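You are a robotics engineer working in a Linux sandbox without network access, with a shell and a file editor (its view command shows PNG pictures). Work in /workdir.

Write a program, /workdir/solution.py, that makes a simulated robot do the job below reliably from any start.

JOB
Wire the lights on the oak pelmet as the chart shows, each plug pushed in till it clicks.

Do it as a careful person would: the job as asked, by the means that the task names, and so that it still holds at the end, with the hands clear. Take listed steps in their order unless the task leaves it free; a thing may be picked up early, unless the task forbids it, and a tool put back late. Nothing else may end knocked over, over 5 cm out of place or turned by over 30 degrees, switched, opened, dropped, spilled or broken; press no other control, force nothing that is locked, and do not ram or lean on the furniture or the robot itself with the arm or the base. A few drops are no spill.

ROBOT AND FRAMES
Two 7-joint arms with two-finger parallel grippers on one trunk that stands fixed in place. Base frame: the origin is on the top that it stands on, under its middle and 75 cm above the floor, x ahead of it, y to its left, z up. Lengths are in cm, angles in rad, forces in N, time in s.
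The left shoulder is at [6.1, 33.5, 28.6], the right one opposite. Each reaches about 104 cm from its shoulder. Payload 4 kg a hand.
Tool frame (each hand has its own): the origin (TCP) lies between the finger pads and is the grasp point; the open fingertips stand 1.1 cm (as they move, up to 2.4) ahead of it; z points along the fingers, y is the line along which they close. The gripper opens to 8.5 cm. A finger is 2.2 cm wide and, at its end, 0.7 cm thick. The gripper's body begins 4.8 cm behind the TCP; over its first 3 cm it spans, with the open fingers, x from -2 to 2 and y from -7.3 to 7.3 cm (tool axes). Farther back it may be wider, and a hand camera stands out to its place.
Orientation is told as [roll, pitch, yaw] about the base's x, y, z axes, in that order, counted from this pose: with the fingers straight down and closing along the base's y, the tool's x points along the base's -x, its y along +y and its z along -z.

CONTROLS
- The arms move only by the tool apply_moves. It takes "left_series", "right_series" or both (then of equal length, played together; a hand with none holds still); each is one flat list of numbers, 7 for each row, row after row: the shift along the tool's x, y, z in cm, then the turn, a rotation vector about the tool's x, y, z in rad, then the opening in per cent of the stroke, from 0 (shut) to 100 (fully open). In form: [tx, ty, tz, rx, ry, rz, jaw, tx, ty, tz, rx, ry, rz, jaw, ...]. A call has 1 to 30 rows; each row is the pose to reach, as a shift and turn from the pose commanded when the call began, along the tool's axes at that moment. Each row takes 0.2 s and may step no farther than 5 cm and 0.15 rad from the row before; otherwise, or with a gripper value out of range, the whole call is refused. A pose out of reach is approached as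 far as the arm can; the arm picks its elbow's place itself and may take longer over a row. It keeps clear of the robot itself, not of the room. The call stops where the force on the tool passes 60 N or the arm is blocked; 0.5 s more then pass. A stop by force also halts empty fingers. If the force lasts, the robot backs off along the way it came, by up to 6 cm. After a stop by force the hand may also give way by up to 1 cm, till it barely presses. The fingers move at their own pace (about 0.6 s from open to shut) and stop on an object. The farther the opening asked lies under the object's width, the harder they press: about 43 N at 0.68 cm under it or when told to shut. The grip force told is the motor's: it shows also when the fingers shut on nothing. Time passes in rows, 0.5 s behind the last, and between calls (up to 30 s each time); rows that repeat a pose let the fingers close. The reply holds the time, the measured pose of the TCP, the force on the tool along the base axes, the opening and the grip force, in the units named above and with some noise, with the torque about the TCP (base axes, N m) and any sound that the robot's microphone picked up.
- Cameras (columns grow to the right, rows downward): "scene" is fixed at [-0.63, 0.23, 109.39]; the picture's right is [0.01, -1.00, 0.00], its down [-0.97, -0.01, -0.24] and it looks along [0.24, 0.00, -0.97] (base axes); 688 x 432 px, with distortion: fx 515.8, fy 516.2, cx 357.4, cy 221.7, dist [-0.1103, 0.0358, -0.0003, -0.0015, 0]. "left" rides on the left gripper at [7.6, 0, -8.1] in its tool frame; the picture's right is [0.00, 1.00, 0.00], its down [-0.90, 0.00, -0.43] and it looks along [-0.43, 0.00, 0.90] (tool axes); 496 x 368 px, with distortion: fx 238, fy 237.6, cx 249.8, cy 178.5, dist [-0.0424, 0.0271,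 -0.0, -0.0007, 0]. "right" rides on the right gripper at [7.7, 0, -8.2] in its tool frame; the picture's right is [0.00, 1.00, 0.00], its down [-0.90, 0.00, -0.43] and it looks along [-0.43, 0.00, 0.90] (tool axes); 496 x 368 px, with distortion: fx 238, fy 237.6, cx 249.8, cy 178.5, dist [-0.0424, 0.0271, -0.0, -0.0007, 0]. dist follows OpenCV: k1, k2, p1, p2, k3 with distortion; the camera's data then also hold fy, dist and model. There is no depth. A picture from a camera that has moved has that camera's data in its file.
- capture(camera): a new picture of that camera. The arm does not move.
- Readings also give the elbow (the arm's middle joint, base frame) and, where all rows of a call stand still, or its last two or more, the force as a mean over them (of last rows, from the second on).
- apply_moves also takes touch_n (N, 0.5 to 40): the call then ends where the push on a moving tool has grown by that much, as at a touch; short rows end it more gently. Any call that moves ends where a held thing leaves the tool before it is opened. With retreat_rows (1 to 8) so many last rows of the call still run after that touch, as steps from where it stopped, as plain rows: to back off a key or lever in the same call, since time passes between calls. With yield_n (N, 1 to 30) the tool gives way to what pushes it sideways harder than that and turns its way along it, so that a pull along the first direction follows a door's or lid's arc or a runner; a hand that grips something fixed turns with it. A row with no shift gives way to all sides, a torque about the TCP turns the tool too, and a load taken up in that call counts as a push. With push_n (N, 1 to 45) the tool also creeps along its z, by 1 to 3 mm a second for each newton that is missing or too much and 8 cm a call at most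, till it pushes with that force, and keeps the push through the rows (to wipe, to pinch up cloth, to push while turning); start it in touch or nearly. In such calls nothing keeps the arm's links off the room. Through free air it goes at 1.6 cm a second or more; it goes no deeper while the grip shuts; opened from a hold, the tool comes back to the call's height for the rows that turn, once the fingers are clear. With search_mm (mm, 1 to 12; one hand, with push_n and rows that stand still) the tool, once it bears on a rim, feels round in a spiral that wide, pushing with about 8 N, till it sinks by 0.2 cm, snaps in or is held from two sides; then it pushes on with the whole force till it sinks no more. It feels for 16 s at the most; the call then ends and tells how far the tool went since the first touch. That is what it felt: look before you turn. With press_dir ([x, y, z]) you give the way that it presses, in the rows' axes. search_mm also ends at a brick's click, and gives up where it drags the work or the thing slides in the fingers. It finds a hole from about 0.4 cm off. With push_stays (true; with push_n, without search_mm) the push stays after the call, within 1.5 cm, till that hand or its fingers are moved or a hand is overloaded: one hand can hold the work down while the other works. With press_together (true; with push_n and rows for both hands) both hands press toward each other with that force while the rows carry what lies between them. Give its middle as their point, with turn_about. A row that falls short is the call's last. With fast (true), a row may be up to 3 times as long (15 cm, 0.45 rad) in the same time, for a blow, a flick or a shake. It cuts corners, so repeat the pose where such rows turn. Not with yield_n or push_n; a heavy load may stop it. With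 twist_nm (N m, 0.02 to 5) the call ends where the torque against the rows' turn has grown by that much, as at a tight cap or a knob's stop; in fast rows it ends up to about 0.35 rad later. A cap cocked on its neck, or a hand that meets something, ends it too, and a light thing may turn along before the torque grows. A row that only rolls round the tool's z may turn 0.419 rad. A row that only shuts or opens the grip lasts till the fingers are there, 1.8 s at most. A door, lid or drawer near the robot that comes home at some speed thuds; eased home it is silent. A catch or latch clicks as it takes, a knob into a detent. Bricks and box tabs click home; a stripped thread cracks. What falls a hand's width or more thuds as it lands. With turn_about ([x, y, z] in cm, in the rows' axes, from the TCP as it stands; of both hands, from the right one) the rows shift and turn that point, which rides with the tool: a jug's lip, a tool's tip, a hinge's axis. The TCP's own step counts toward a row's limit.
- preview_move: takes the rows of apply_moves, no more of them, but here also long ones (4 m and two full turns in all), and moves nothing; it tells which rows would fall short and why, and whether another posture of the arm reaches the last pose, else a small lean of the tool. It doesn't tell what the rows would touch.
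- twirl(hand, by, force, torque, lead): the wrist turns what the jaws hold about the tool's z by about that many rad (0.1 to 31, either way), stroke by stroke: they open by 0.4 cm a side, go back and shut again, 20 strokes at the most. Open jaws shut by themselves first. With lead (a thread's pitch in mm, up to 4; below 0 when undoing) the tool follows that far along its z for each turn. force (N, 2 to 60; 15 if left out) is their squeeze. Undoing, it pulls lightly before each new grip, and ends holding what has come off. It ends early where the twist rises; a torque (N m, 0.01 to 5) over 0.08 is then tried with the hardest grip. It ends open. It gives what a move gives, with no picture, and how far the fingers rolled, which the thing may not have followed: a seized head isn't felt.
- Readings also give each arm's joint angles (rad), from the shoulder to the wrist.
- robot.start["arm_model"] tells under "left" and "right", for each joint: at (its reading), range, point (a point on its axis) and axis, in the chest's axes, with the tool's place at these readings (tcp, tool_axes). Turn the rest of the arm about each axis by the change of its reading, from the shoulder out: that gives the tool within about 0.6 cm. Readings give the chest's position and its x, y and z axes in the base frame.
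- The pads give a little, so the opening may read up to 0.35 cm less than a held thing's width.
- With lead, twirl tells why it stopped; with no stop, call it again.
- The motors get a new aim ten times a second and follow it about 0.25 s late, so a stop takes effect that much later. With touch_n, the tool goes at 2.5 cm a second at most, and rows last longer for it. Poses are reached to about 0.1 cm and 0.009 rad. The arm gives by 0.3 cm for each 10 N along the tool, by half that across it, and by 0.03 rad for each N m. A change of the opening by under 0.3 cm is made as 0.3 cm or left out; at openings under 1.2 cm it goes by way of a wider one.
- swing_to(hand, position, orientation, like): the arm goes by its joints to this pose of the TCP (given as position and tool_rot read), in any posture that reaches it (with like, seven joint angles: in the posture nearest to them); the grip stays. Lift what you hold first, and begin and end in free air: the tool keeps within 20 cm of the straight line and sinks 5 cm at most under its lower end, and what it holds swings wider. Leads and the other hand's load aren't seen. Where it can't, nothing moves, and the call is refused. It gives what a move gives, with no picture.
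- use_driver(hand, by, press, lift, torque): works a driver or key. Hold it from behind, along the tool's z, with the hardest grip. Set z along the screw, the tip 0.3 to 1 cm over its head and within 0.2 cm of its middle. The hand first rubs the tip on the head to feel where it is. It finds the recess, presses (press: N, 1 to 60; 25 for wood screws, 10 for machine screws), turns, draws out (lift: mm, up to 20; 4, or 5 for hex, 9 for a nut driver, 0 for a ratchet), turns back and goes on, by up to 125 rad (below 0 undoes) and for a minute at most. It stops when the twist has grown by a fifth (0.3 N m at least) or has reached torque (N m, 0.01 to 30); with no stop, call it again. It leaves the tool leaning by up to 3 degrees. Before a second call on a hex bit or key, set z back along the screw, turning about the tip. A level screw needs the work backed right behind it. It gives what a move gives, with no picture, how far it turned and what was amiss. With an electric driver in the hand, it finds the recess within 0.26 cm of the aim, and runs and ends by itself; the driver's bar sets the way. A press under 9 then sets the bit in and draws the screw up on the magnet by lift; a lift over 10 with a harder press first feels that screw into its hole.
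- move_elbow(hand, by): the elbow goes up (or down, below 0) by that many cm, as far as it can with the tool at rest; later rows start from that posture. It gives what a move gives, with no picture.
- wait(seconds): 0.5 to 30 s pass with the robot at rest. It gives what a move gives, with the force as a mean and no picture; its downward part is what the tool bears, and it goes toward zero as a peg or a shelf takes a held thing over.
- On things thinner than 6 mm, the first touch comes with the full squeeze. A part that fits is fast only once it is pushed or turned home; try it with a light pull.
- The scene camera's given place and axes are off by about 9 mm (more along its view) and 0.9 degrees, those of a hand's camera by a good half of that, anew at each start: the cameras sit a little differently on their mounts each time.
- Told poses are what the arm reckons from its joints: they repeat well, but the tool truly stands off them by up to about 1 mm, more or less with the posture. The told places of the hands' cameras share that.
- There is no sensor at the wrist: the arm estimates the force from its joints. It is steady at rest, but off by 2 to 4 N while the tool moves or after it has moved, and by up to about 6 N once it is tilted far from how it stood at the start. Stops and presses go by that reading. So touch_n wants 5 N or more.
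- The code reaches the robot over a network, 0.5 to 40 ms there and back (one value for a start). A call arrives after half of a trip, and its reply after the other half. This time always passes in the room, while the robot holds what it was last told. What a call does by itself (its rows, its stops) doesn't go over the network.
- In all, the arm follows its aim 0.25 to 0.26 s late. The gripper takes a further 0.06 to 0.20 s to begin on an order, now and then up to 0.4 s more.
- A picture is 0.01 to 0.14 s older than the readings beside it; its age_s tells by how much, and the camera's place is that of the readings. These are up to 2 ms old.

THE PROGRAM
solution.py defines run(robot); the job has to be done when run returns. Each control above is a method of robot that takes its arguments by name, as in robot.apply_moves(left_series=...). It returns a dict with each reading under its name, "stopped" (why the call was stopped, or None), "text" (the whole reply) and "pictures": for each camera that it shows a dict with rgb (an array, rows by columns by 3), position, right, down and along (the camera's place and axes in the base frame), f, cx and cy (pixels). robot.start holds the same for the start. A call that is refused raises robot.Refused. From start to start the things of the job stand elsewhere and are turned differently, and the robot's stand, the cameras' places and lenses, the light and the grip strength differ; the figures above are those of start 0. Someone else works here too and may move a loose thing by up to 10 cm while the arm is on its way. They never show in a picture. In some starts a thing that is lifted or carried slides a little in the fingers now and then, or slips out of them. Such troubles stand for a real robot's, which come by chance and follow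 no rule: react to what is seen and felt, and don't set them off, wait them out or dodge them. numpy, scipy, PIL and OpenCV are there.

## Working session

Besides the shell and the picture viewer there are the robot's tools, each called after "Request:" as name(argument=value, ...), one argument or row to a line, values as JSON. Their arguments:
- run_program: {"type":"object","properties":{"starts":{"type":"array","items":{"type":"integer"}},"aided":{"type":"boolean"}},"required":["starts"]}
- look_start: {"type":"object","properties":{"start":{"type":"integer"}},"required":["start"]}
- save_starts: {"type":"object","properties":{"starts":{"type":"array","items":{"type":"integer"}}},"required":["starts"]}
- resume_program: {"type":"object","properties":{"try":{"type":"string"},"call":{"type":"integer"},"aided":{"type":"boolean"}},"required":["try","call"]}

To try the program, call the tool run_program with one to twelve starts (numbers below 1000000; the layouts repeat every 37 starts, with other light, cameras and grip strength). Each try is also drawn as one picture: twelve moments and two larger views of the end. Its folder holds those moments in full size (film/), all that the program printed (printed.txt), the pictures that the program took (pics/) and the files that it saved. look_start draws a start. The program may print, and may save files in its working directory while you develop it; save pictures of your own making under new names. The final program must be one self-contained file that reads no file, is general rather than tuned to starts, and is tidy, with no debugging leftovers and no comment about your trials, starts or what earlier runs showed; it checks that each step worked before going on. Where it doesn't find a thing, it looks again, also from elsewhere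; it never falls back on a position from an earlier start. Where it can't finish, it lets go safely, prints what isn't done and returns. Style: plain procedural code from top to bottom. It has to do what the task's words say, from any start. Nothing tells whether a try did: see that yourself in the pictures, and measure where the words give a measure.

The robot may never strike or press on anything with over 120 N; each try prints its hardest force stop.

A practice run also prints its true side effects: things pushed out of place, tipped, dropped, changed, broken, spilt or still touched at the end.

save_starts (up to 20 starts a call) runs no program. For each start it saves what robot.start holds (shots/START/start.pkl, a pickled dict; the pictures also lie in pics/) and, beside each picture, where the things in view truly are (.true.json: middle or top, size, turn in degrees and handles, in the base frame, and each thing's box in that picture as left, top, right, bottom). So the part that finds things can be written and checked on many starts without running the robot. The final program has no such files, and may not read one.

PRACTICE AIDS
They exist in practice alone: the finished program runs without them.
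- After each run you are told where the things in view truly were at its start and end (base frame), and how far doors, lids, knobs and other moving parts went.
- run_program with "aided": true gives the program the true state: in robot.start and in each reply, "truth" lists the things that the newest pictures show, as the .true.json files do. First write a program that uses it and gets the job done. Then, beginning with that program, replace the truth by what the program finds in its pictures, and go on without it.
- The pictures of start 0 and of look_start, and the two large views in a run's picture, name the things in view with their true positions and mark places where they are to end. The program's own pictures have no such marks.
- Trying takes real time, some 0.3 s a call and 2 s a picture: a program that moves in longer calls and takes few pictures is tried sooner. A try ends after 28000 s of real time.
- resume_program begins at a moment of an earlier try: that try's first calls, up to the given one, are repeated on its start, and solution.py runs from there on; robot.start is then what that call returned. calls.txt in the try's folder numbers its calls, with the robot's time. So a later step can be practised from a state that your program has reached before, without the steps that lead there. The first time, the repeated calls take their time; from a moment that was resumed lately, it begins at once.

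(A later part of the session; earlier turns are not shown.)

View /workdir/v/b.png

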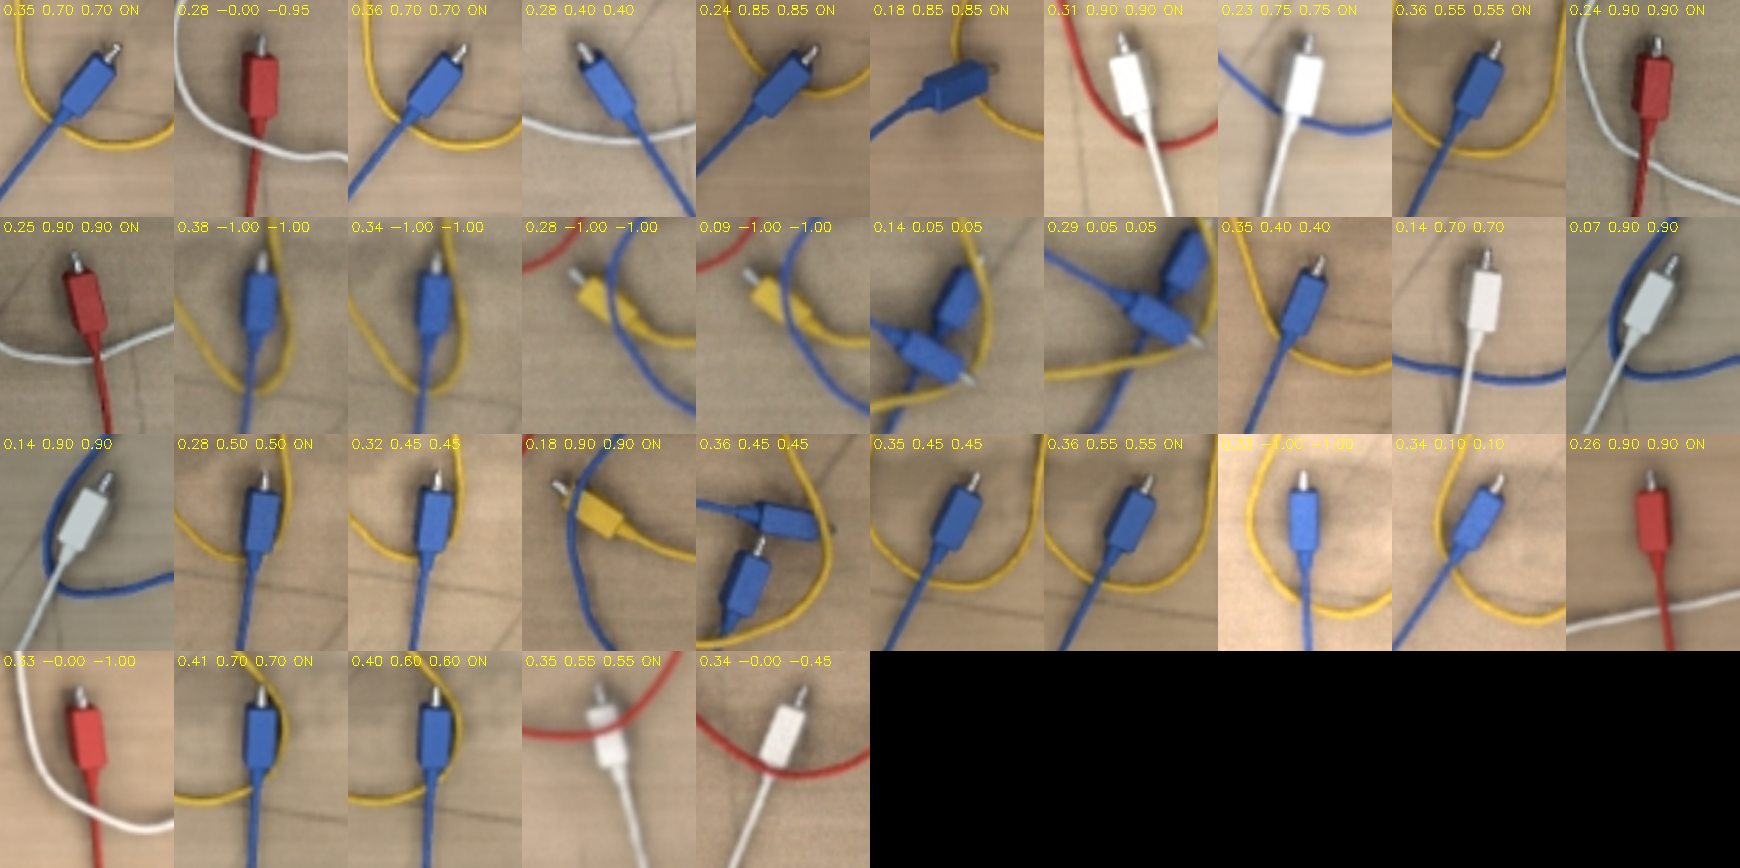

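```bash
cd /workdir && cat mk.sh && wc -l src/*.py && cat src/a_base.py src/b_see.py
```

```text
#!/bin/bash
cd /workdir; cat src/a_base.py src/b_see.py src/c_plan.py src/d_act.py > dbg.py
grep -v '# DBG$' dbg.py > final.py
if [ "$1" = final ]; then cp final.py solution.py; else cat dbg.py src/dev.py > solution.py; fi
mkdir -p vers; cp dbg.py vers/$(date +%d_%H%M%S).py; python3 -c "import solution, final"
  405 src/a_base.py
  129 src/b_see.py
  285 src/c_plan.py
  268 src/d_act.py
   16 src/dev.py
   27 src/dev1.py
   14 src/dev2.py
 1144 total
"""Wire the pelmet lights as the chart shows. Lengths in cm, angles in rad, base frame."""
import itertools

import cv2
import numpy as np
from scipy.optimize import least_squares
from scipy.spatial.transform import Rotation

# The pelmet, in its own frame: x from the sockets' face, y to the left of the splitter's middle.
SOCKET_Y = {"DIMMER IN": 28.3, "DIMMER OUT": 24.7, "LAMP 1": 11.5, "SPLITTER IN": 5.1,
            "SPLITTER 1": 1.7, "SPLITTER 2": -1.7, "SPLITTER 3": -5.1, "LAMP 2": -11.5,
            "LAMP 3": -33.5}
SUPPLY_Y = 36.5
WORK_EDGE_Y = -40.0   # past the pelmet's right end, other things stand on the bench
SOCKET_Z = 3.1
BOX_TOP_Z = 4.6
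BOXES = [(38.5, 11.0, 5.0), (26.5, 7.4, 4.7), (0.0, 13.4, 4.0),      # middle, width, depth
         (11.5, 3.2, 6.0), (-11.5, 3.2, 6.0), (-33.5, 3.2, 6.0)]

# The chart: the sockets of each lead, left end first. The black lead is fixed to the supply.
CHART = {"black": ["DIMMER IN"], "red": ["LAMP 1", "SPLITTER 1"], "white": ["DIMMER OUT", "SPLITTER IN"],
         "yellow": ["SPLITTER 2", "LAMP 2"], "blue": ["SPLITTER 3", "LAMP 3"]}
LEAD_LENGTH = {"black": 29, "red": 26, "white": 36, "yellow": 26, "blue": 40}   # between the ends' middles
LOOP_DEPTH = {"black": 15.5, "red": 12.5, "white": 13.5, "yellow": 12.5, "blue": 12.5}   # once plugged in

# A plug lies with its axis this high; from its middle, the body ends at 1.35 and the pin at 2.3.
PLUG_Z = 0.65
SEATED_X = -1.35

# An overexposed picture clips above this level; the bench's wood has about these ratios of red, green and blue.
BURNT_OUT = 250
WOOD_HUE = [1.33, 1.19, 1.0]

# How long to keep trying.
MAX_STEPS = 36
MAX_SETBACKS = 7   # steps with one lead that plug nothing in

# The robot.
SIDE = {"left": 1, "right": -1}
OTHER = {"left": "right", "right": "left"}
STROKE = 8.5
UPPER_ARM, FOREARM, WRIST_BEHIND_TCP = 42.0, 31.4, 31.0
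TIPS_AHEAD_OF_TCP = 2.35
MAX_WRIST_BEND = 1.95
ELBOW_OUT = [-0.4, 0.45, -0.7, 1.7, 0.2, 1.3, 2.7]   # joint angles, alike for the mirrored arms


# ---------------------------------------------------------------- moving

def tool_axes(pitch, yaw, roll=0.0):
    return Rotation.from_euler("xyz", [roll, pitch, yaw]).as_matrix() @ np.diag([-1.0, 1.0, -1.0])


def heading(yaw):
    return np.array([np.cos(yaw), np.sin(yaw)])


def wrap(angle):
    return (angle + np.pi) % (2 * np.pi) - np.pi


def reading(job, hand, name):
    return np.array(job["reply"][f"{hand}_{name}"], float)


def adopt_measured_pose(job, hand):
    """Take the measured pose as the commanded one; the yaw keeps count of whole turns."""
    arm = job[hand]
    roll, pitch, yaw = reading(job, hand, "tool_rot")
    yaw = arm["pose"][4] + wrap(yaw - arm["pose"][4])
    arm["pose"] = np.array([*reading(job, hand, "position"), pitch, yaw, roll])


def move(job, hand, position=None, pitch=None, yaw=None, gap=None, step=4.0, hold=0, **options):
    """Go straight to a pose (what is left out stays). Tells whether the hand got there."""
    arm = job[hand]
    goal = arm["pose"].copy()
    goal[5] = 0.0
    for index, value in ((slice(0, 3), position), (3, pitch), (4, yaw)):
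        if value is not None:
            goal[index] = value
    if gap is not None:
        arm["gap"] = gap
    way = goal - arm["pose"]
    count = int(max(np.linalg.norm(way[:3]) / step, np.abs(way[3:]).sum() / 0.14)) + 1
    poses = [arm["pose"] + way * min(i / count, 1.0) for i in range(1, count + hold + 1)]
    for first in range(0, len(poses), 20):
        axes = tool_axes(*arm["pose"][3:])
        rows = []
        for pose in poses[first:first + 20]:
            turn = Rotation.from_matrix(axes.T @ tool_axes(*pose[3:])).as_rotvec()
            rows += [*(axes.T @ (pose[:3] - arm["pose"][:3])), *turn, 100 * arm["gap"] / STROKE]
        try:
            reply = job["robot"].apply_moves(**{f"{hand}_series": [float(v) for v in rows]}, **options)
        except job["robot"].Refused:
            print("REFUSED")  # DBG
            return False
        job["reply"] = reply
        job["heard"] += str(reply.get("heard") or "")
        arm["pose"] = pose
        if reply["stopped"] or "out of reach" in reply["text"]:
            adopt_measured_pose(job, hand)
            if reply["stopped"] or np.linalg.norm(arm["pose"][:3] - pose[:3]) > 0.5:
                return False
    return True


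def shift(job, hand, by, **options):
    return move(job, hand, job[hand]["pose"][:3] + by, **options)


def strain(hand, position, pitch, yaw):
    """How awkward a pose is for the arm: 0 where it is easy, infinite where it is out of reach."""
    along = tool_axes(pitch, yaw)[:, 2]
    wrist = position - WRIST_BEHIND_TCP * along - [6.1, 33.5 * SIDE[hand], 28.6]
    stretch, bearing = np.linalg.norm(wrist), np.arctan2(wrist[1], wrist[0])
    twist = SIDE[hand] * (yaw - bearing)
    across_trunk = SIDE[hand] * wrist[1] < -30 and wrist[0] < 0.24 * abs(wrist[1])
    if across_trunk or not (25.5 < stretch < 69 and -0.55 < twist < 5.0):
        return np.inf
    slope = np.arcsin(wrist[2] / stretch) + np.arccos(
        (UPPER_ARM ** 2 + stretch ** 2 - FOREARM ** 2) / (2 * UPPER_ARM * stretch))
    elbow = UPPER_ARM * np.array([*(np.cos(slope) * heading(bearing)), np.sin(slope)])
    if (wrist - elbow) @ along < FOREARM * np.cos(MAX_WRIST_BEND):
        return np.inf
    upright = max(0.0, slope - 1.35)   # an upright upper arm lets joints 1 and 3 wind up
    return max(0.0, -twist) + max(0.0, stretch - 55) / 20 + 20 * upright


def set_posture(job, hand):
    """Swing an empty hand, high over its own side, into the arm's posture that strain() reckons with."""
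    try:
        job["reply"] = job["robot"].swing_to(hand=hand, position=[38.0, 24.0 * SIDE[hand], 24.0],
                                             orientation=[0.0, 0.2, 0.0], like=ELBOW_OUT)
    except job["robot"].Refused:
        return False
    job[hand]["pose"][4] = 0.0
    adopt_measured_pose(job, hand)
    return not job["reply"]["stopped"]


def rise(job, hand):
    """Lift an empty hand clear of the pelmet, and unwind the arm if it has left its posture."""
    x, y, z = job[hand]["pose"][:3]
    if z < 11:
        move(job, hand, [x, y, 11])
    adopt_measured_pose(job, hand)
    joints = reading(job, hand, "joint angles")
    if joints[1] < 0.1 or not -2.0 < joints[2] < 0.0:
        move(job, hand, [x, y, 20])
        move(job, hand, [38, 24 * SIDE[hand], 24], 0.2, 0.0)
        set_posture(job, hand)
        print("swing")  # DBG


def go_to_lookout(job, hand, y, x=-2.0, z=19.5):
    """Bring an empty hand to where its camera overlooks the bench at this place along the pelmet."""
    rise(job, hand)
    job[hand]["parked"] = False
    return move(job, hand, [*(job["pelmet"] + [x, y]), z], 0.5, 0.0, gap=STROKE, hold=1)


def park(job, hand):
    """Take an empty hand up and out to its own side."""
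    side = SIDE[hand]
    if not job[hand]["parked"]:
        if side * job[hand]["pose"][1] < 12 or job[hand]["pose"][0] < 30:
            go_to_lookout(job, hand, side * 26)
        job[hand]["parked"] = move(job, hand, [30, side * 58, 20], 0.1, side * 0.8)


def call_in(job, hand):
    """Make room for this hand and bring it out of its parking place."""
    park(job, OTHER[hand])
    if job[hand]["parked"]:
        go_to_lookout(job, hand, SIDE[hand] * 26)
    rise(job, hand)
    job["active"], job["pelmet"] = hand, job[hand].get("pelmet", job["pelmet"])


# ---------------------------------------------------------------- pictures

def look(job, hand):
    """A picture from a hand's camera, with the camera's and the tool's told poses."""
    picture = job["robot"].capture(camera=hand)["pictures"][hand]
    u, _, v = np.linalg.svd(np.array([picture["right"], picture["down"], picture["along"]]).T)
    roll, pitch, yaw = reading(job, hand, "tool_rot")
    return {"hand": hand, "rgb": np.asarray(picture["rgb"]), "dist": np.array(picture["dist"], float),
            "lens": np.array([[picture["f"], 0, picture["cx"]], [0, picture["fy"], picture["cy"]], [0, 0, 1]]),
            "position": np.array(picture["position"], float), "axes": u @ v, "mount": job[hand]["mount"],
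            "tcp": reading(job, hand, "position"), "tool": tool_axes(pitch, yaw, roll)}


def camera_pose(view):
    """The told pose corrected by how the camera sits on its mount (a shift and a turn)."""
    mount = view["mount"]
    return view["position"] + view["axes"] @ mount[:3], view["axes"] @ cv2.Rodrigues(mount[3:].copy())[0]


def project(view, points):
    position, axes = camera_pose(view)
    local = (np.asarray(points, float) - position) @ axes
    x, y = np.moveaxis(np.clip(local[..., :2] / np.maximum(local[..., 2:], 0.1), -2, 2), -1, 0)
    k1, k2, p1, p2, k3 = view["dist"]
    r2 = x * x + y * y
    radial = 1 + r2 * (k1 + r2 * (k2 + r2 * k3))
    lens = view["lens"]
    return np.stack([lens[0, 0] * (x * radial + 2 * p1 * x * y + p2 * (r2 + 2 * x * x)) + lens[0, 2],
                     lens[1, 1] * (y * radial + 2 * p2 * x * y + p1 * (r2 + 2 * y * y)) + lens[1, 2]], -1)


def bearings(view, pixels):
    """Unit vectors, in the camera's axes, of the rays through these pixels."""
    flat = cv2.undistortPoints(np.asarray(pixels, float).reshape(-1, 1, 2), view["lens"], view["dist"])[:, 0]
    rays = np.c_[flat, np.ones(len(flat))]
    return rays / np.linalg.norm(rays, axis=1, keepdims=True)


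def behind_gripper(view, points, margin=0.4):
    """Which points the wide open gripper hides from the camera."""
    eye = (camera_pose(view)[0] - view["tcp"]) @ view["tool"]
    rays = (points - view["tcp"]) @ view["tool"] - eye
    hidden = np.zeros(points.shape[:-1], bool)
    for face in (1.2, 0.0, -1.2):
        crossing = eye + rays * ((face - eye[0]) / np.minimum(rays[..., :1], -1e-6))
        y, z = np.abs(crossing[..., 1]), crossing[..., 2]
        finger = (z < 1.1 + margin) & (y > 4.2 - margin) & (y < 5.3 + margin + 0.6 * (1.1 - z))
        hidden |= finger | (z < margin - 2.8)
    return hidden


def sample(view, points):
    """The picture's colours at a grid of points, and which of them it shows."""
    pixels = project(view, points).astype(np.float32)
    height, width = view["rgb"].shape[:2]
    inside = np.all((pixels > 1) & (pixels < [width - 2, height - 2]), axis=-1)
    colours = cv2.remap(view["rgb"].astype(np.float32), pixels, None, cv2.INTER_LINEAR)
    return colours, inside


def level_grid(corner, size, z, scale):
    """Points of a level rectangle: rows run along x and columns along y, so many to the cm."""
    rows, columns = np.mgrid[:int(size[0] * scale), :int(size[1] * scale)]
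    return np.dstack([corner[0] + rows / scale, corner[1] + columns / scale, np.full(rows.shape, z)])


def tones(colours):
    """Brightness, redness and blueness on a log scale."""
    red, green, blue = np.moveaxis(np.log(colours + 12.0), -1, 0)
    return np.dstack([(red + green + blue) / 3, red - green, blue - green])


# ---------------------------------------------------------------- finding the pelmet

def match_pelmet(views):
    """Where the row of grey, black and white boxes stands out best from the wood, and how well."""
    scale, corner = 4, np.array([15.0, -80.0])
    grid = level_grid(corner, (45, 160), BOX_TOP_Z, scale)
    greyness, weight = np.zeros(grid.shape[:2], np.float32), np.zeros(grid.shape[:2], np.float32)
    for view in views:
        colours, seen = sample(view, grid)
        seen &= ~behind_gripper(view, grid, 1.0)
        tone = tones(colours)
        warmth = tone[..., 1] - tone[..., 2]
        greyness += seen * np.clip((np.median(warmth[seen]) - warmth) / 0.3, 0, 1)
        weight += seen
    greyness /= np.maximum(weight, 1)
    x, y, _ = np.moveaxis(level_grid((-3, -46), (10, 92), 0, scale), -1, 0)
    boxes, around = np.zeros(x.shape, bool), np.zeros(x.shape, bool)
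    for middle, width, depth in BOXES:
        boxes |= (abs(y - middle) < width / 2) & (x > -0.3) & (x < depth)
        around |= (abs(y - middle) < width / 2 + 3) & (x < depth + 1)
    means = []
    for part in (boxes, around & ~boxes):
        total, count = (cv2.matchTemplate(image.astype(np.float32), part.astype(np.float32), cv2.TM_CCORR)
                        for image in (greyness, weight > 0))
        means.append(total / np.maximum(count, 0.6 * part.sum()))
    score = means[0] - means[1]
    best = np.unravel_index(np.argmax(score), score.shape)
    return corner + np.array(best) / scale + [3, 46], score[best]


def find_pelmet(job):
    views = []
    for x, y in ((34, 17), (39, 28), (31, 14)):
        for hand, side in SIDE.items():
            move(job, hand, [x, side * y, 21], 0.2, 0.0, gap=STROKE)
            views.append(look(job, hand))
        job["pelmet"], score = match_pelmet(views)
        if score > 0.3:
            return True
    return False


def socket_place(job, socket):
    return np.array([*(job["pelmet"] + [0, SOCKET_Y[socket]]), SOCKET_Z])


def find_hole(view, guess, leeway):
    """The pixel of the dark hole that lies within the leeway of a point on the sockets' face."""
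    scale, half = 25, int(25 * (leeway + 0.6))
    down, along = np.mgrid[-half:half + 1, -half:half + 1] / scale
    colours, seen = sample(view, guess + np.dstack([0 * down, along, down]))
    brightness = tones(colours)[..., 0]
    spot = cv2.GaussianBlur(brightness, (0, 0), 7) - cv2.GaussianBlur(brightness, (0, 0), 4)
    i, j = np.unravel_index(np.argmax(np.where(np.maximum(abs(down), abs(along)) <= leeway, spot, -1)), spot.shape)
    patch = spot[i - 1:i + 2, j - 1:j + 2]
    if not seen.all() or spot[i, j] < max(0.035, patch.max()):
        return None
    i, j = (n + (a - c) / (2 * (a - 2 * b + c)) for n, (a, b, c) in ((i, patch[:, 1]), (j, patch[1])))
    return project(view, guess + np.array([0, j - half, i - half]) / scale)


def match_features(views):
    """For each pair of views, the bearings of the features that both show."""
    sift, found, pairs = cv2.SIFT_create(1500, contrastThreshold=0.02), [], []
    for view in views:
        grey = cv2.resize(cv2.cvtColor(view["rgb"], cv2.COLOR_RGB2GRAY), None, fx=2, fy=2,
                          interpolation=cv2.INTER_CUBIC)
        keys, descriptors = sift.detectAndCompute(grey, None)
        rays = bearings(view, [np.array(key.pt) / 2 - 0.375 for key in keys])
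        position, axes = camera_pose(view)
        free = ~behind_gripper(view, position + 20 * rays @ axes.T, 1.0)
        found.append((rays[free], descriptors[free]))
    for i in range(len(views)):
        for j in range(i):
            matches = cv2.BFMatcher().knnMatch(found[i][1], found[j][1], k=2)
            good = [(a.queryIdx, a.trainIdx) for a, b in matches if a.distance < 0.65 * b.distance]
            if len(good) > 3:
                first, second = np.array(good).T
                pairs.append((i, j, found[i][0][first], found[j][0][second]))
    return pairs


def ray_misses(views, pairs):
    """By how many pixels the rays of matched features fail to meet."""
    poses, misses = [camera_pose(view) for view in views], []
    for i, j, first, second in pairs:
        a, b, base = first @ poses[i][1].T, second @ poses[j][1].T, poses[j][0] - poses[i][0]
        spread = np.sqrt(np.sum(np.cross(a, base) ** 2 + np.cross(b, base) ** 2, axis=1))
        misses.append(views[i]["lens"][0, 0] * (np.cross(a, b) @ base) / spread)
    return np.concatenate(misses)


def fit_mount(job, hand, views):
    """Fit a camera's mount and the pelmet's place to several views; tells how many holes agree."""
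    mount, pairs, holes = job[hand]["mount"], match_features(views), []

    def misfit(values):
        mount[:], job["pelmet"] = values[:6], values[6:]
        parts = [ray_misses(views, pairs), mount / [1, 1, 2, 0.02, 0.02, 0.02]]
        parts += [2 * (project(view, socket_place(job, socket)) - pixel) for view, socket, pixel in holes]
        return np.concatenate(parts)

    def solve(noise):
        result = least_squares(misfit, np.r_[mount, job["pelmet"]], loss="cauchy", f_scale=noise,
                               x_scale=[1, 1, 1, 0.05, 0.05, 0.05, 1, 1], max_nfev=30)
        return misfit(result.x)

    for noise in (3.0, 1.0, 0.4):
        solve(noise)
    job["pelmet"] = vote_on_holes(job, views)
    for view in views:
        for socket in SOCKET_Y:
            place = socket_place(job, socket)
            ray = place - camera_pose(view)[0]
            if ray[0] > 0.33 * np.linalg.norm(ray) and not behind_gripper(view, place):
                pixel = find_hole(view, place, 0.4)
                if pixel is not None:
                    holes.append((view, socket, pixel))
    solve(2.0)
    misses = solve(0.6)[-2 * len(holes):].reshape(-1, 2) if holes else np.zeros((0, 2))
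    return int(np.sum(np.linalg.norm(misses, axis=1) < 2.0))


def vote_on_holes(job, views):
    """The place of the pelmet, near the present guess, at which the most views see dark holes."""
    scale, votes = 12, 0.0
    grid = level_grid(job["pelmet"] - 2, (4, 4), SOCKET_Z, scale)
    for view in views:
        for y in SOCKET_Y.values():
            points = grid + [0, y, 0]
            colours, seen = sample(view, points)
            brightness = tones(colours)[..., 0]
            middle = cv2.GaussianBlur(brightness, (0, 0), 1.2)
            rim = cv2.morphologyEx(middle, cv2.MORPH_CLOSE, np.ones((11, 11)))
            if seen.all():
                votes = votes + np.minimum(rim - middle, 0.4) * ~behind_gripper(view, points)
    return grid[np.unravel_index(np.argmax(votes), grid.shape[:2])][:2]


def calibrate(job, hand):
    """Look at the sockets from several poses to learn how the camera sits on its mount."""
    call_in(job, hand)
    views = []
    for middle in ((21, 6, 14) if hand == "left" else (-8, 4, -16)):
        for x, y, z, pitch, yaw in ((-2.5, 0, 16, 0.0, 0.0), (-3.5, -2, 9, 0.05, 0.4),
                                    (-3.5, 2, 9, 0.05, -0.4), (-1.0, 0, 11, 0.35, 0.0)):
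            position = np.array([*(job["pelmet"] + [x, middle + y]), z])
            if strain(hand, position, pitch, yaw) < np.inf and move(job, hand, position, pitch, yaw, gap=STROKE):
                views.append(look(job, hand))
        if len(views) >= 6 and fit_mount(job, hand, views) >= 10:
            job[hand]["pelmet"] = job["pelmet"].copy()   # each arm reckons places a little differently
            return True
    return False


# ---------------------------------------------------------------- finding the plugs

def ramp(values, low, high):
    return np.clip((values - low) / (high - low), 0, 1)


def colour_shares(colours, seen, scale):
    """For each lead's colour, how much each point of a top view has it (0 to 1)."""
    wood = np.median(colours[seen], axis=0)
    colours = np.where(seen[..., None], colours, wood)
    around = cv2.medianBlur(colours.astype(np.uint8), int(3 * scale) * 2 + 1).astype(float)
    wood = np.where(wood > BURNT_OUT, np.maximum(wood, wood[2] * np.array(WOOD_HUE)), wood)
    light, red, blue = np.moveaxis(tones(colours) - tones(wood), -1, 0)
    contrast = (tones(colours) - tones(around))[..., 0]
    glare = (colours - around)[..., 2] / np.maximum(255 - around[..., 2], 12)   # blue burns out last
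    shares = {"red": ramp(red, 0.12, 0.5), "yellow": ramp(-blue, 0.15, 0.45) * ramp(-red, -0.3, -0.2),
              "blue": ramp(np.minimum(blue + (colours[..., 2] > BURNT_OUT), -1.5 * red), 0.27, 0.5)}
    plain = ramp(blue - red, 0.04, 0.15) * ramp(-abs(red + 0.12), -0.22, -0.12)
    shares["white"] = plain * np.maximum(ramp(contrast, 0.0, 0.22), ramp(glare, 0.3, 0.8))
    beside_blue = cv2.dilate(shares["blue"], np.ones((scale // 2 * 2 - 1,) * 2))
    dark = np.maximum(ramp(-contrast, 0.2, 0.42), ramp(-light, 0.2, 0.35) * ramp(blue - red, 0.2, 0.28))
    shares["black"] = plain * dark * (1 - beside_blue)
    return {colour: (share * seen).astype(np.float32) for colour, share in shares.items()}


def top_view(job, views, corner, size, scale, z=PLUG_Z):
    """The colour shares over a level rectangle, each point from the views that are nearest to it."""
    grid = level_grid(corner, size, z, scale)
    edge = job["pelmet"][0] - (0.3 if z < SOCKET_Z else 0.0)   # the board juts out under the sockets
    shares, total = {colour: 0.0 for colour in CHART}, np.zeros(grid.shape[:2], np.float32)
    for view in views:
        colours, seen = sample(view, grid)
        eye = camera_pose(view)[0]
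        seen &= ~behind_gripper(view, grid) & (grid[..., 0] < edge)
        if seen.sum() < 20 * scale ** 2:
            continue
        steepness = (eye[2] - z) / np.linalg.norm(grid - eye, axis=2)
        weight = (seen * np.maximum(steepness, 0.5) ** 60).astype(np.float32)
        for colour, share in colour_shares(colours, seen, scale).items():
            shares[colour] = shares[colour] + weight * share
        total += weight
    return {"shares": {colour: share / np.maximum(total, 1e-30) for colour, share in shares.items()},
            "seen": total > 0, "points": grid[..., :2], "scale": scale}


def along_across(points, centre, yaw):
    """Points in a plug's own axes: toward its pin, and to its left."""
    return (points - centre) @ heading(yaw), (points - centre) @ heading(yaw + np.pi / 2)


def plug_template(yaw, scale):
    """Weights that sum a plug's colour on its body, boot and cable and take it off all round."""
    half = int(3.7 * scale)
    u, v = along_across(np.dstack(np.mgrid[-half:half + 1, -half:half + 1]) / scale, 0.0, yaw)

    def patch(first, last, inner, outer):
        cover = np.clip(np.minimum(u - first, last - u) * scale + 0.5, 0, 1)
        cover *= np.clip((outer - abs(v)) * scale + 0.5, 0, 1) - np.clip((inner - abs(v)) * scale + 0.5, 0, 1)
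        return cover / cover.sum()

    weights = (0.8 * patch(-1.3, 1.35, -1, 0.68) + 0.12 * patch(-2.2, -1.3, -1, 0.3)
               + 0.15 * patch(-3.4, -2.2, -1, 0.4) - 0.6 * patch(-1.3, 1.35, 0.75, 1.35)
               - 0.15 * patch(1.45, 2.2, 0.25, 1.0) - 0.25 * patch(2.4, 3.4, -1, 0.5)
               - 0.15 * patch(-2.2, -1.45, 0.5, 1.0))
    return weights.astype(np.float32)


def find_plugs(top, colour, count, allowed, turns=48):
    """Up to so many plugs of a colour, the surest first, with their middles where it is allowed."""
    if count == 0:
        return []
    share, yaws = top["shares"][colour], np.arange(turns) * 2 * np.pi / turns
    best, best_turn = np.full(share.shape, -1.0, np.float32), np.zeros(share.shape, int)
    for turn, yaw in enumerate(yaws):
        score = cv2.filter2D(share, -1, plug_template(yaw, top["scale"]), borderType=cv2.BORDER_CONSTANT)
        best_turn[score > best] = turn
        best = np.maximum(best, score)
    best[~allowed] = -1
    plugs = []
    while len(plugs) < count and best.max() > 0.5:
        peak = np.unravel_index(np.argmax(best), best.shape)
        centre, yaw = top["points"][peak], wrap(yaws[best_turn[peak]])
        plugs.append({"colour": colour, "centre": centre, "yaw": yaw, "score": float(best[peak])})
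        u, v = along_across(top["points"], centre, yaw)
        best[(abs(u + 0.5) < 2.9) & (abs(v) < 1.2)] = -1
    return plugs


def survey(job, x):
    """Look over the bench with both hands; gives the top view and the loose plugs."""
    hand, views = job["active"], []
    call_in(job, hand)
    for hand, y in ((hand, 0), (hand, SIDE[hand] * 26), (OTHER[hand], -SIDE[hand] * 26)):
        go_to_lookout(job, hand, y, x)
        views.append(look(job, hand))
    top = top_view(job, views, job["pelmet"] + [-32, -43], (32, 88), 8)
    x, y = np.moveaxis(top["points"] - job["pelmet"], -1, 0)
    loose = []
    for colour, sockets in CHART.items():
        allowed = top["seen"] & (y > WORK_EDGE_Y) & (x < -1.2)
        if colour == "black":
            allowed &= np.hypot(x, y - SUPPLY_Y) < LEAD_LENGTH[colour]
        for socket in job["plugged"].intersection(sockets):
            allowed &= (x < -5) | (abs(y - SOCKET_Y[socket]) > 2.5)
        loose += find_plugs(top, colour, len(empty_sockets(job, colour)), allowed)
    return top, loose


def empty_sockets(job, colour):
    return [socket for socket in CHART[colour] if socket not in job["plugged"]]


def trace_lead(top, colour, start, yaw, length):
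    """Follow a lead over the top view in steps of 1 cm; gives place, yaw and colour share at each."""
    share = cv2.GaussianBlur(top["shares"][colour], (0, 0), 0.15 * top["scale"])
    paths = [(0.0, [(start + aside * heading(yaw + np.pi / 2), yaw, 0.0)]) for aside in np.arange(-2, 2.1, 0.25)]
    for _ in range(length):
        longer = []
        for score, path in paths:
            for turn in np.arange(-0.6, 0.61, 0.15):
                yaw = path[-1][1] + turn
                place = path[-1][0] + heading(yaw)
                pixel = np.clip(np.rint((place - top["points"][0, 0]) * top["scale"]), 0, np.array(share.shape) - 1)
                value = share[tuple(pixel.astype(int))]
                longer.append((score + value - 0.5 * turn ** 2, path + [(place, yaw, value)]))
        paths = sorted(longer, key=lambda entry: -entry[0])[:150]
    return paths[0][1]
```

```bash
cd /workdir && cat src/c_plan.py
```

```text
# ---------------------------------------------------------------- choosing the next step
# A step takes a plug with a grip along a route of poses (middle, yaw, lift, tilt), then into a socket or down.

def side_of(socket):
    """1 for the socket of a lead's left end, -1 for that of its right end."""
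    return -1 if any(socket == sockets[-1] for sockets in CHART.values()) else 1


def fixed_end(job, colour):
    """Where a lead that has just one loose plug leaves the pelmet; None if both are loose."""
    ends = [SOCKET_Y[socket] for socket in job["plugged"].intersection(CHART[colour])]
    ends += [SUPPLY_Y] * (colour == "black")
    return job["pelmet"] + [0, ends[0]] if ends else None


def distance_to_line(points, start, end):
    way = end - start
    part = np.clip(np.sum((points - start) * way, axis=-1) / (np.sum(way * way, axis=-1) + 1e-9), 0, 1)
    return np.linalg.norm(points - start - part[..., None] * way, axis=-1)


def beside_sockets(job, sockets, points, room):
    """Which places have less than this room beside the raised end of a lead in one of these sockets."""
    x, y = np.moveaxis(points - job["pelmet"], -1, 0)
    return (x > -9.5) & np.any([abs(y - SOCKET_Y[socket]) < room for socket in sockets], axis=0)


def within_loop(job, colour, points):
    """Which places a lead is going to enclose or come close to, once it is plugged in."""
    x, y = np.moveaxis(points - job["pelmet"], -1, 0)
    ends = [SOCKET_Y[socket] for socket in CHART[colour]] + [SUPPLY_Y]
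    beside = np.maximum(abs(y - (ends[0] + ends[1]) / 2) - abs(ends[0] - ends[1]) / 2 + 3, 0)
    loop = np.hypot(beside, np.maximum(3 - x - LOOP_DEPTH[colour], 0)) < 5.6
    return loop | beside_sockets(job, CHART[colour], points, 4.2)


def clutter(top, loose, plug):
    """What hinders a grip: how much of the plug is covered, of the fingers' room taken by leads, and by plugs."""
    u, v = along_across(top["points"], plug["centre"], plug["yaw"])
    foreign = sum(share for colour, share in top["shares"].items() if colour != plug["colour"])
    fingers = (abs(u + 0.45) < 1.35) & (abs(v) > 0.7) & (abs(v) < 2.3)
    covered = foreign[(abs(u + 0.1) < 1.2) & (abs(v) < 0.45)].mean()
    leads = (foreign + top["shares"][plug["colour"]] * (abs(v) > 1.25))[fingers].mean()
    bodies = np.zeros(u.shape, bool)
    for other in loose:
        if other is not plug:
            u, v = along_across(top["points"], other["centre"], other["yaw"])
            bodies |= (abs(u) < 1.5) & (abs(v) < 0.7) | (abs(u) < 2.3) & (abs(v) < 0.3)
    return covered, leads, bodies[fingers].mean()


def lies_on(top, plug, colour):
    """Whether the plug, or its cable just behind it, lies on top of this other lead."""
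    u, v = along_across(top["points"], plug["centre"], plug["yaw"])
    crossing = all(top["shares"][colour][(abs(u + 1.2) < 3.4) & (abs(v - side) < 0.4)].sum() > 0.15 * top["scale"] ** 2
                   for side in (1.2, -1.2))
    pieces = cv2.connectedComponents((top["shares"][plug["colour"]] > 0.5).astype(np.uint8))[1]
    distance = np.hypot(u, v)
    piece = pieces.flat[np.argmin(distance)]
    return crossing and piece > 0 and distance[pieces == piece].max() > 6


def misses_at(job, plug):
    """The hands that have failed on this plug where it lies now."""
    return [hand for colour, centre, hand in job["misses"]
            if colour == plug["colour"] and np.linalg.norm(centre - plug["centre"]) < 2]


def hindrance(job, top, loose, plug):
    """How hard the plug is to take: 0 where it lies free, 20 or more where the fingers can't get at it."""
    covered, leads, bodies = clutter(top, loose, plug)
    cramped = beside_sockets(job, job["plugged"], plug["centre"], 3.2)
    enclosed = any(within_loop(job, colour, plug["centre"]) for colour in CHART if not empty_sockets(job, colour))
    knuckles = plug["centre"][1] - job["pelmet"][1] - abs(heading(plug["yaw"])) @ [4.3, 1.5]
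    return (200 * max(covered - 0.04, 0) + 20 * leads + 300 * bodies + 25 * cramped + 3 * enclosed
            + 12 * max(WORK_EDGE_Y - knuckles, 0) + 9 * len(misses_at(job, plug)))


def crowding(job, top, colour):
    """How much of other leads, or of what wasn't seen, lies round each point of the top view."""
    foreign = sum(share for other, share in top["shares"].items() if other != colour) + ~top["seen"]
    return cv2.blur(foreign.astype(np.float32), (5 * top["scale"] + 1,) * 2)


def tcp_for(grip, centre, yaw, lift, tilt=0.0):
    """Where the TCP is when the gripped plug has this middle, yaw and nose-down tilt and is lifted so high."""
    tips = np.array([-grip["back"], 0.0, grip["clearance"] + 1.1 * np.sin(grip["pitch"]) - PLUG_Z])
    offset = tips - TIPS_AHEAD_OF_TCP * tool_axes(grip["pitch"], grip["flip"])[:, 2]
    return [*centre, PLUG_Z + lift] + Rotation.from_euler("yz", [tilt, yaw]).apply(offset)


def choose_grip(job, plug, route, flips=(0.0,), hands=tuple(SIDE)):
    """The easiest way for a hand to take the plug and bring it along a route; None if there is none."""
    best, ways = None, itertools.product((0.0, 0.12, -0.12, 0.25, -0.25), np.arange(0.0, 0.5, 0.075), flips, hands)
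    for skew, pitch, flip, hand in ways:
        grip = {"hand": hand, "flip": flip, "pitch": pitch, "skew": skew, "clearance": 0.2, "width": 1.37,
                "back": plug.get("overhang", 0.6 + pitch if flip == 0 else 0.0)}
        cost = 3 * pitch + 4 * abs(skew) + 0.3 * abs(flip) + 2 * misses_at(job, plug).count(hand)
        start, turn = plug["centre"], plug["yaw"] + skew
        poses = [(start, turn, 0.0, 0.0), (start, turn, 5.5, 0.0), *route,
                 ((start + route[0][0]) / 2, (turn + route[0][1]) / 2, *route[0][2:])]
        for centre, yaw, lift, tilt in poses:
            if cost < (best["cost"] if best else np.inf):
                cost += 2 * strain(hand, tcp_for(grip, centre, yaw, lift, tilt), pitch + tilt, yaw + flip) / len(poses)
        if cost < (best["cost"] if best else np.inf):
            best = dict(grip, cost=cost)
    return best


def route_to(job, socket):
    return [(socket_place(job, socket)[:2] - [5.5, 0], 0.0, 5.5, 0.0)]


def route_over(job, socket, length, mate, depth, tilt):
    """A route that lifts a whole lead off the bench and lays it out toward a socket; and where its tail lands."""
    side, end = side_of(socket), route_to(job, socket)[0][0]
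    start, run = np.array([max(end[0] - 5, 28), mate[1]]), np.array([depth, side * (length - 13)])
    route = [(start, 0.0, length + 3, tilt), (end - run, 0.8 * side, length + 3, tilt),
             (end - 0.93 * run, 0.8 * side, length - 1, tilt), (end - 0.27 * run, 0.8 * side, 0.54 * length, tilt / 2)]
    return route + route_to(job, socket), end - run - [2.3, 3.4 * side]


def lies_free(job, top, colour, path, tail):
    """Whether no other lead touches this one's path, and no loose one lies where its tail would be dragged."""
    scale = top["scale"]
    pixels = np.rint((np.r_[path, [tail]] - top["points"][0, 0]) * scale).astype(np.int32)[:, ::-1].copy()
    line, swept = np.zeros((2, *top["seen"].shape), np.uint8)
    cv2.polylines(line, [pixels[:-1]], False, 1, 2 * scale)
    cv2.fillConvexPoly(swept, cv2.convexHull(pixels), 1)
    return all(np.sum((share > 0.5) * (line | swept if empty_sockets(job, other) else line)) < 0.2 * scale ** 2
               for other, share in top["shares"].items() if other != colour)


def lie_of_lead(top, loose, plug):
    """The path of a loose lead from this plug, its other end, and its sockets, first the one that this end suits."""
    colour, centre, yaw = plug["colour"], plug["centre"], plug["yaw"]
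    trace = trace_lead(top, colour, centre - 2 * heading(yaw), yaw + np.pi, LEAD_LENGTH[colour] - 2)
    path = [centre] + [place for place, _, _ in trace]
    mate = next((other["centre"] for other in loose if other["colour"] == colour and other is not plug), path[-1])
    return path, mate, CHART[colour] if along_across(mate, centre, yaw)[1] < 0 else CHART[colour][::-1]


def tail_cost(job, top, loose, colour, tail, socket):
    """How hard it would be to take a plug from this place to its socket."""
    grip = choose_grip(job, {"colour": colour, "centre": tail, "yaw": 1.25 * side_of(socket)}, route_to(job, socket))
    crowded = crowding(job, top, colour)[np.linalg.norm(top["points"] - tail, axis=-1) < 1.5].mean()
    plugs = sum(max(6 - np.linalg.norm(other["centre"] - tail), 0) for other in loose if other["colour"] != colour)
    return ((grip["cost"] if grip else 10) + 40 * crowded + 3 * plugs + 20 * (abs(tail[1] - job["pelmet"][1]) > 36)
            + 10 * beside_sockets(job, job["plugged"], tail + [2, 0], 5.0))


def plan_first_end(job, top, loose, plug):
    """Take a loose lead by this plug to the socket that its bend suits.

    A lead that lies free is just drawn along. Any other is lifted clear first: that pulls it from under
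    whatever lies on it and leaves it on top, so that no two leads hook.
    """
    colour, length = plug["colour"], LEAD_LENGTH[plug["colour"]]
    path, mate, (socket, last_socket) = lie_of_lead(top, loose, plug)
    ways = [(*route_over(job, socket, length, mate, depth, tilt), 4 + abs(tilt))
            for depth in (5.0, 8.5) for tilt in (-0.25, 0.0, 0.25, 0.5)]
    bend = socket_place(job, socket)[:2] - [11, 0]
    if side_of(socket) * (bend[1] - mate[1]) > 3:
        tail = bend + (mate - bend) * min(1.0, (length - 9.5) / np.linalg.norm(mate - bend))
        ways.append((route_to(job, socket), tail, 0 if lies_free(job, top, colour, path, tail) else 20))
    steps = []
    for route, tail, cost in ways:
        grip = choose_grip(job, plug, route)
        if grip:
            cost += plug["hindrance"] + grip["cost"] + tail_cost(job, top, loose, colour, tail, last_socket)
            steps.append({"plug": plug, "grip": grip, "route": route, "socket": socket, "cost": cost})
    return steps


def plan_straight(job, plug, socket):
    """Take the plug straight to a socket, turning it the way that doesn't loop the lead."""
    outward = side_of(socket) * np.pi / 2
    plug["yaw"] = wrap(plug["yaw"] - outward) + outward
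    grip = choose_grip(job, plug, route_to(job, socket))
    return grip and {"plug": plug, "grip": grip, "route": route_to(job, socket), "socket": socket}


def plan_aside(job, top, loose, plug, yaw, making_way_for=None):
    """Move the plug to a clear place nearby and lay it down with this yaw."""
    colour, scale, end = plug["colour"], top["scale"], fixed_end(job, plug["colour"])
    points = top["points"][::scale, ::scale]
    x, y = np.moveaxis(points - job["pelmet"], -1, 0)
    distance = np.linalg.norm(points - plug["centre"], axis=-1)
    cost = 0.15 * distance + 25 * crowding(job, top, colour)[::scale, ::scale]
    barred = (x > -6) | (y < -36) | (y > 41) | (points[..., 0] < 14) | (distance < 3)
    barred |= beside_sockets(job, job["plugged"], points + [1, 0], 4.5)
    if end is not None:
        barred |= side_of(empty_sockets(job, colour)[0]) * (points[..., 1] - end[1]) < 5
        overhang = plug.get("overhang", 3)
        barred |= np.linalg.norm(points - overhang * heading(yaw) - end, axis=-1) > LEAD_LENGTH[colour] - overhang - 3
    if making_way_for:
        for offset in ([0, 0], [1.7, 0], [0, 1], [0, -1]):
            barred |= within_loop(job, making_way_for, points + offset)
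    for other in loose:
        if other is not plug:
            cost += 3 * np.maximum(5 - np.linalg.norm(points - other["centre"], axis=-1), 0)
            cost += 3 * np.maximum(3.5 - distance_to_line(other["centre"], points, points - 10 * heading(yaw)), 0)
    for place in points[~barred][np.argsort(cost[~barred])[:120:3]]:
        grip = choose_grip(job, plug, [(place, yaw, 0.0, 0.0)], (0.0, np.pi, -np.pi))
        if grip:
            return {"plug": plug, "grip": grip, "route": [(place, yaw, 2.5, 0.0)], "socket": None}
    return None


def plan_by_cable(job, top, loose, colour):
    """Draw a plug that is hidden or can't be gripped out into the open by its cable."""
    end, length = fixed_end(job, colour), LEAD_LENGTH[colour]
    plugs = [plug for plug in loose if plug["colour"] == colour]
    if end is not None:
        path = trace_lead(top, colour, end - [7.35, 0], np.pi, length - 10)
    elif plugs:
        start = plugs[0]["centre"] - 6 * heading(plugs[0]["yaw"])
        path = trace_lead(top, colour, start, plugs[0]["yaw"] + np.pi, length - 10)
    else:
        return None
    handles = [{"colour": colour, "centre": place, "yaw": yaw, "overhang": length - 6 - arc}
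               for arc, (place, yaw, share) in enumerate(path) if share > 0.3 and 5 <= length - 6 - arc <= 13]
    costs = [hindrance(job, top, loose, handle) + 0.7 * handle["overhang"] for handle in handles]
    for index in np.argsort(costs)[:3]:
        handle = handles[index]
        outward = 0.0 if end is None else side_of(empty_sockets(job, colour)[0]) * 1.25
        handle["yaw"] = wrap(handle["yaw"] - outward) + outward
        handle["centre"] = handle["centre"] + handle["overhang"] * heading(handle["yaw"])
        step = plan_aside(job, top, loose, handle, handle["yaw"] if end is None else outward)
        if step:
            return step
    return None


def plan_making_way(job, top, loose, plug, colour):
    """Get the plug out of a lead's way: into its own socket if that lies between the lead's, else aside."""
    if fixed_end(job, plug["colour"]) is None:
        socket = lie_of_lead(top, loose, plug)[2][0]
        if SOCKET_Y[CHART[colour][-1]] < SOCKET_Y[socket] < SOCKET_Y[CHART[colour][0]]:
            return plan_straight(job, plug, socket)
    return plan_aside(job, top, loose, plug, plug["yaw"], colour)


def plan_lead(job, top, loose, colour):
    """The next step toward wiring this lead, or None. No other plug is to be shut in by it or carried off on it."""
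    for plug in loose:
        movable = plug["colour"] != colour and plug["hindrance"] < 20 and job["setbacks"][plug["colour"]] < 3
        in_the_way = movable and (within_loop(job, colour, plug["centre"]) or lies_on(top, plug, colour))
        step = in_the_way and plan_making_way(job, top, loose, plug, colour)
        if step:
            return step
    for limit in (20, np.inf):
        plugs, step = [plug for plug in loose if plug["colour"] == colour and plug["hindrance"] < limit], None
        if fixed_end(job, colour) is None:
            steps = [step for plug in plugs for step in plan_first_end(job, top, loose, plug)]
            step = min(steps, key=lambda step: step["cost"], default=None)
        elif plugs:
            step = plan_straight(job, plugs[0], empty_sockets(job, colour)[0])
        for plug in plugs:
            step = step or plan_aside(job, top, loose, plug, 0.0)
        step = step or limit < np.inf and plan_by_cable(job, top, loose, colour)
        if step:
            return step
    return None


def choose_step(job, top, loose):
    """The next step, or None. The leads take turns; one that is hard to get at waits for the others."""
    for plug in loose:
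        plug["hindrance"] = hindrance(job, top, loose, plug)
    loose.sort(key=lambda plug: plug["hindrance"])
    turns = []
    for turn, colour in enumerate(CHART):
        if empty_sockets(job, colour) and job["setbacks"][colour] < MAX_SETBACKS:
            hard = min((plug["hindrance"] for plug in loose if plug["colour"] == colour), default=30) >= 20
            delay = 1.5 * hard + max(job["setbacks"][colour] - 2, 0) - 3 * (colour == job["lead"])
            turns.append((turn + delay, colour))
    for _, colour in sorted(turns):
        step = plan_lead(job, top, loose, colour)
        if step:
            job["lead"] = colour
            return step
    return None
```

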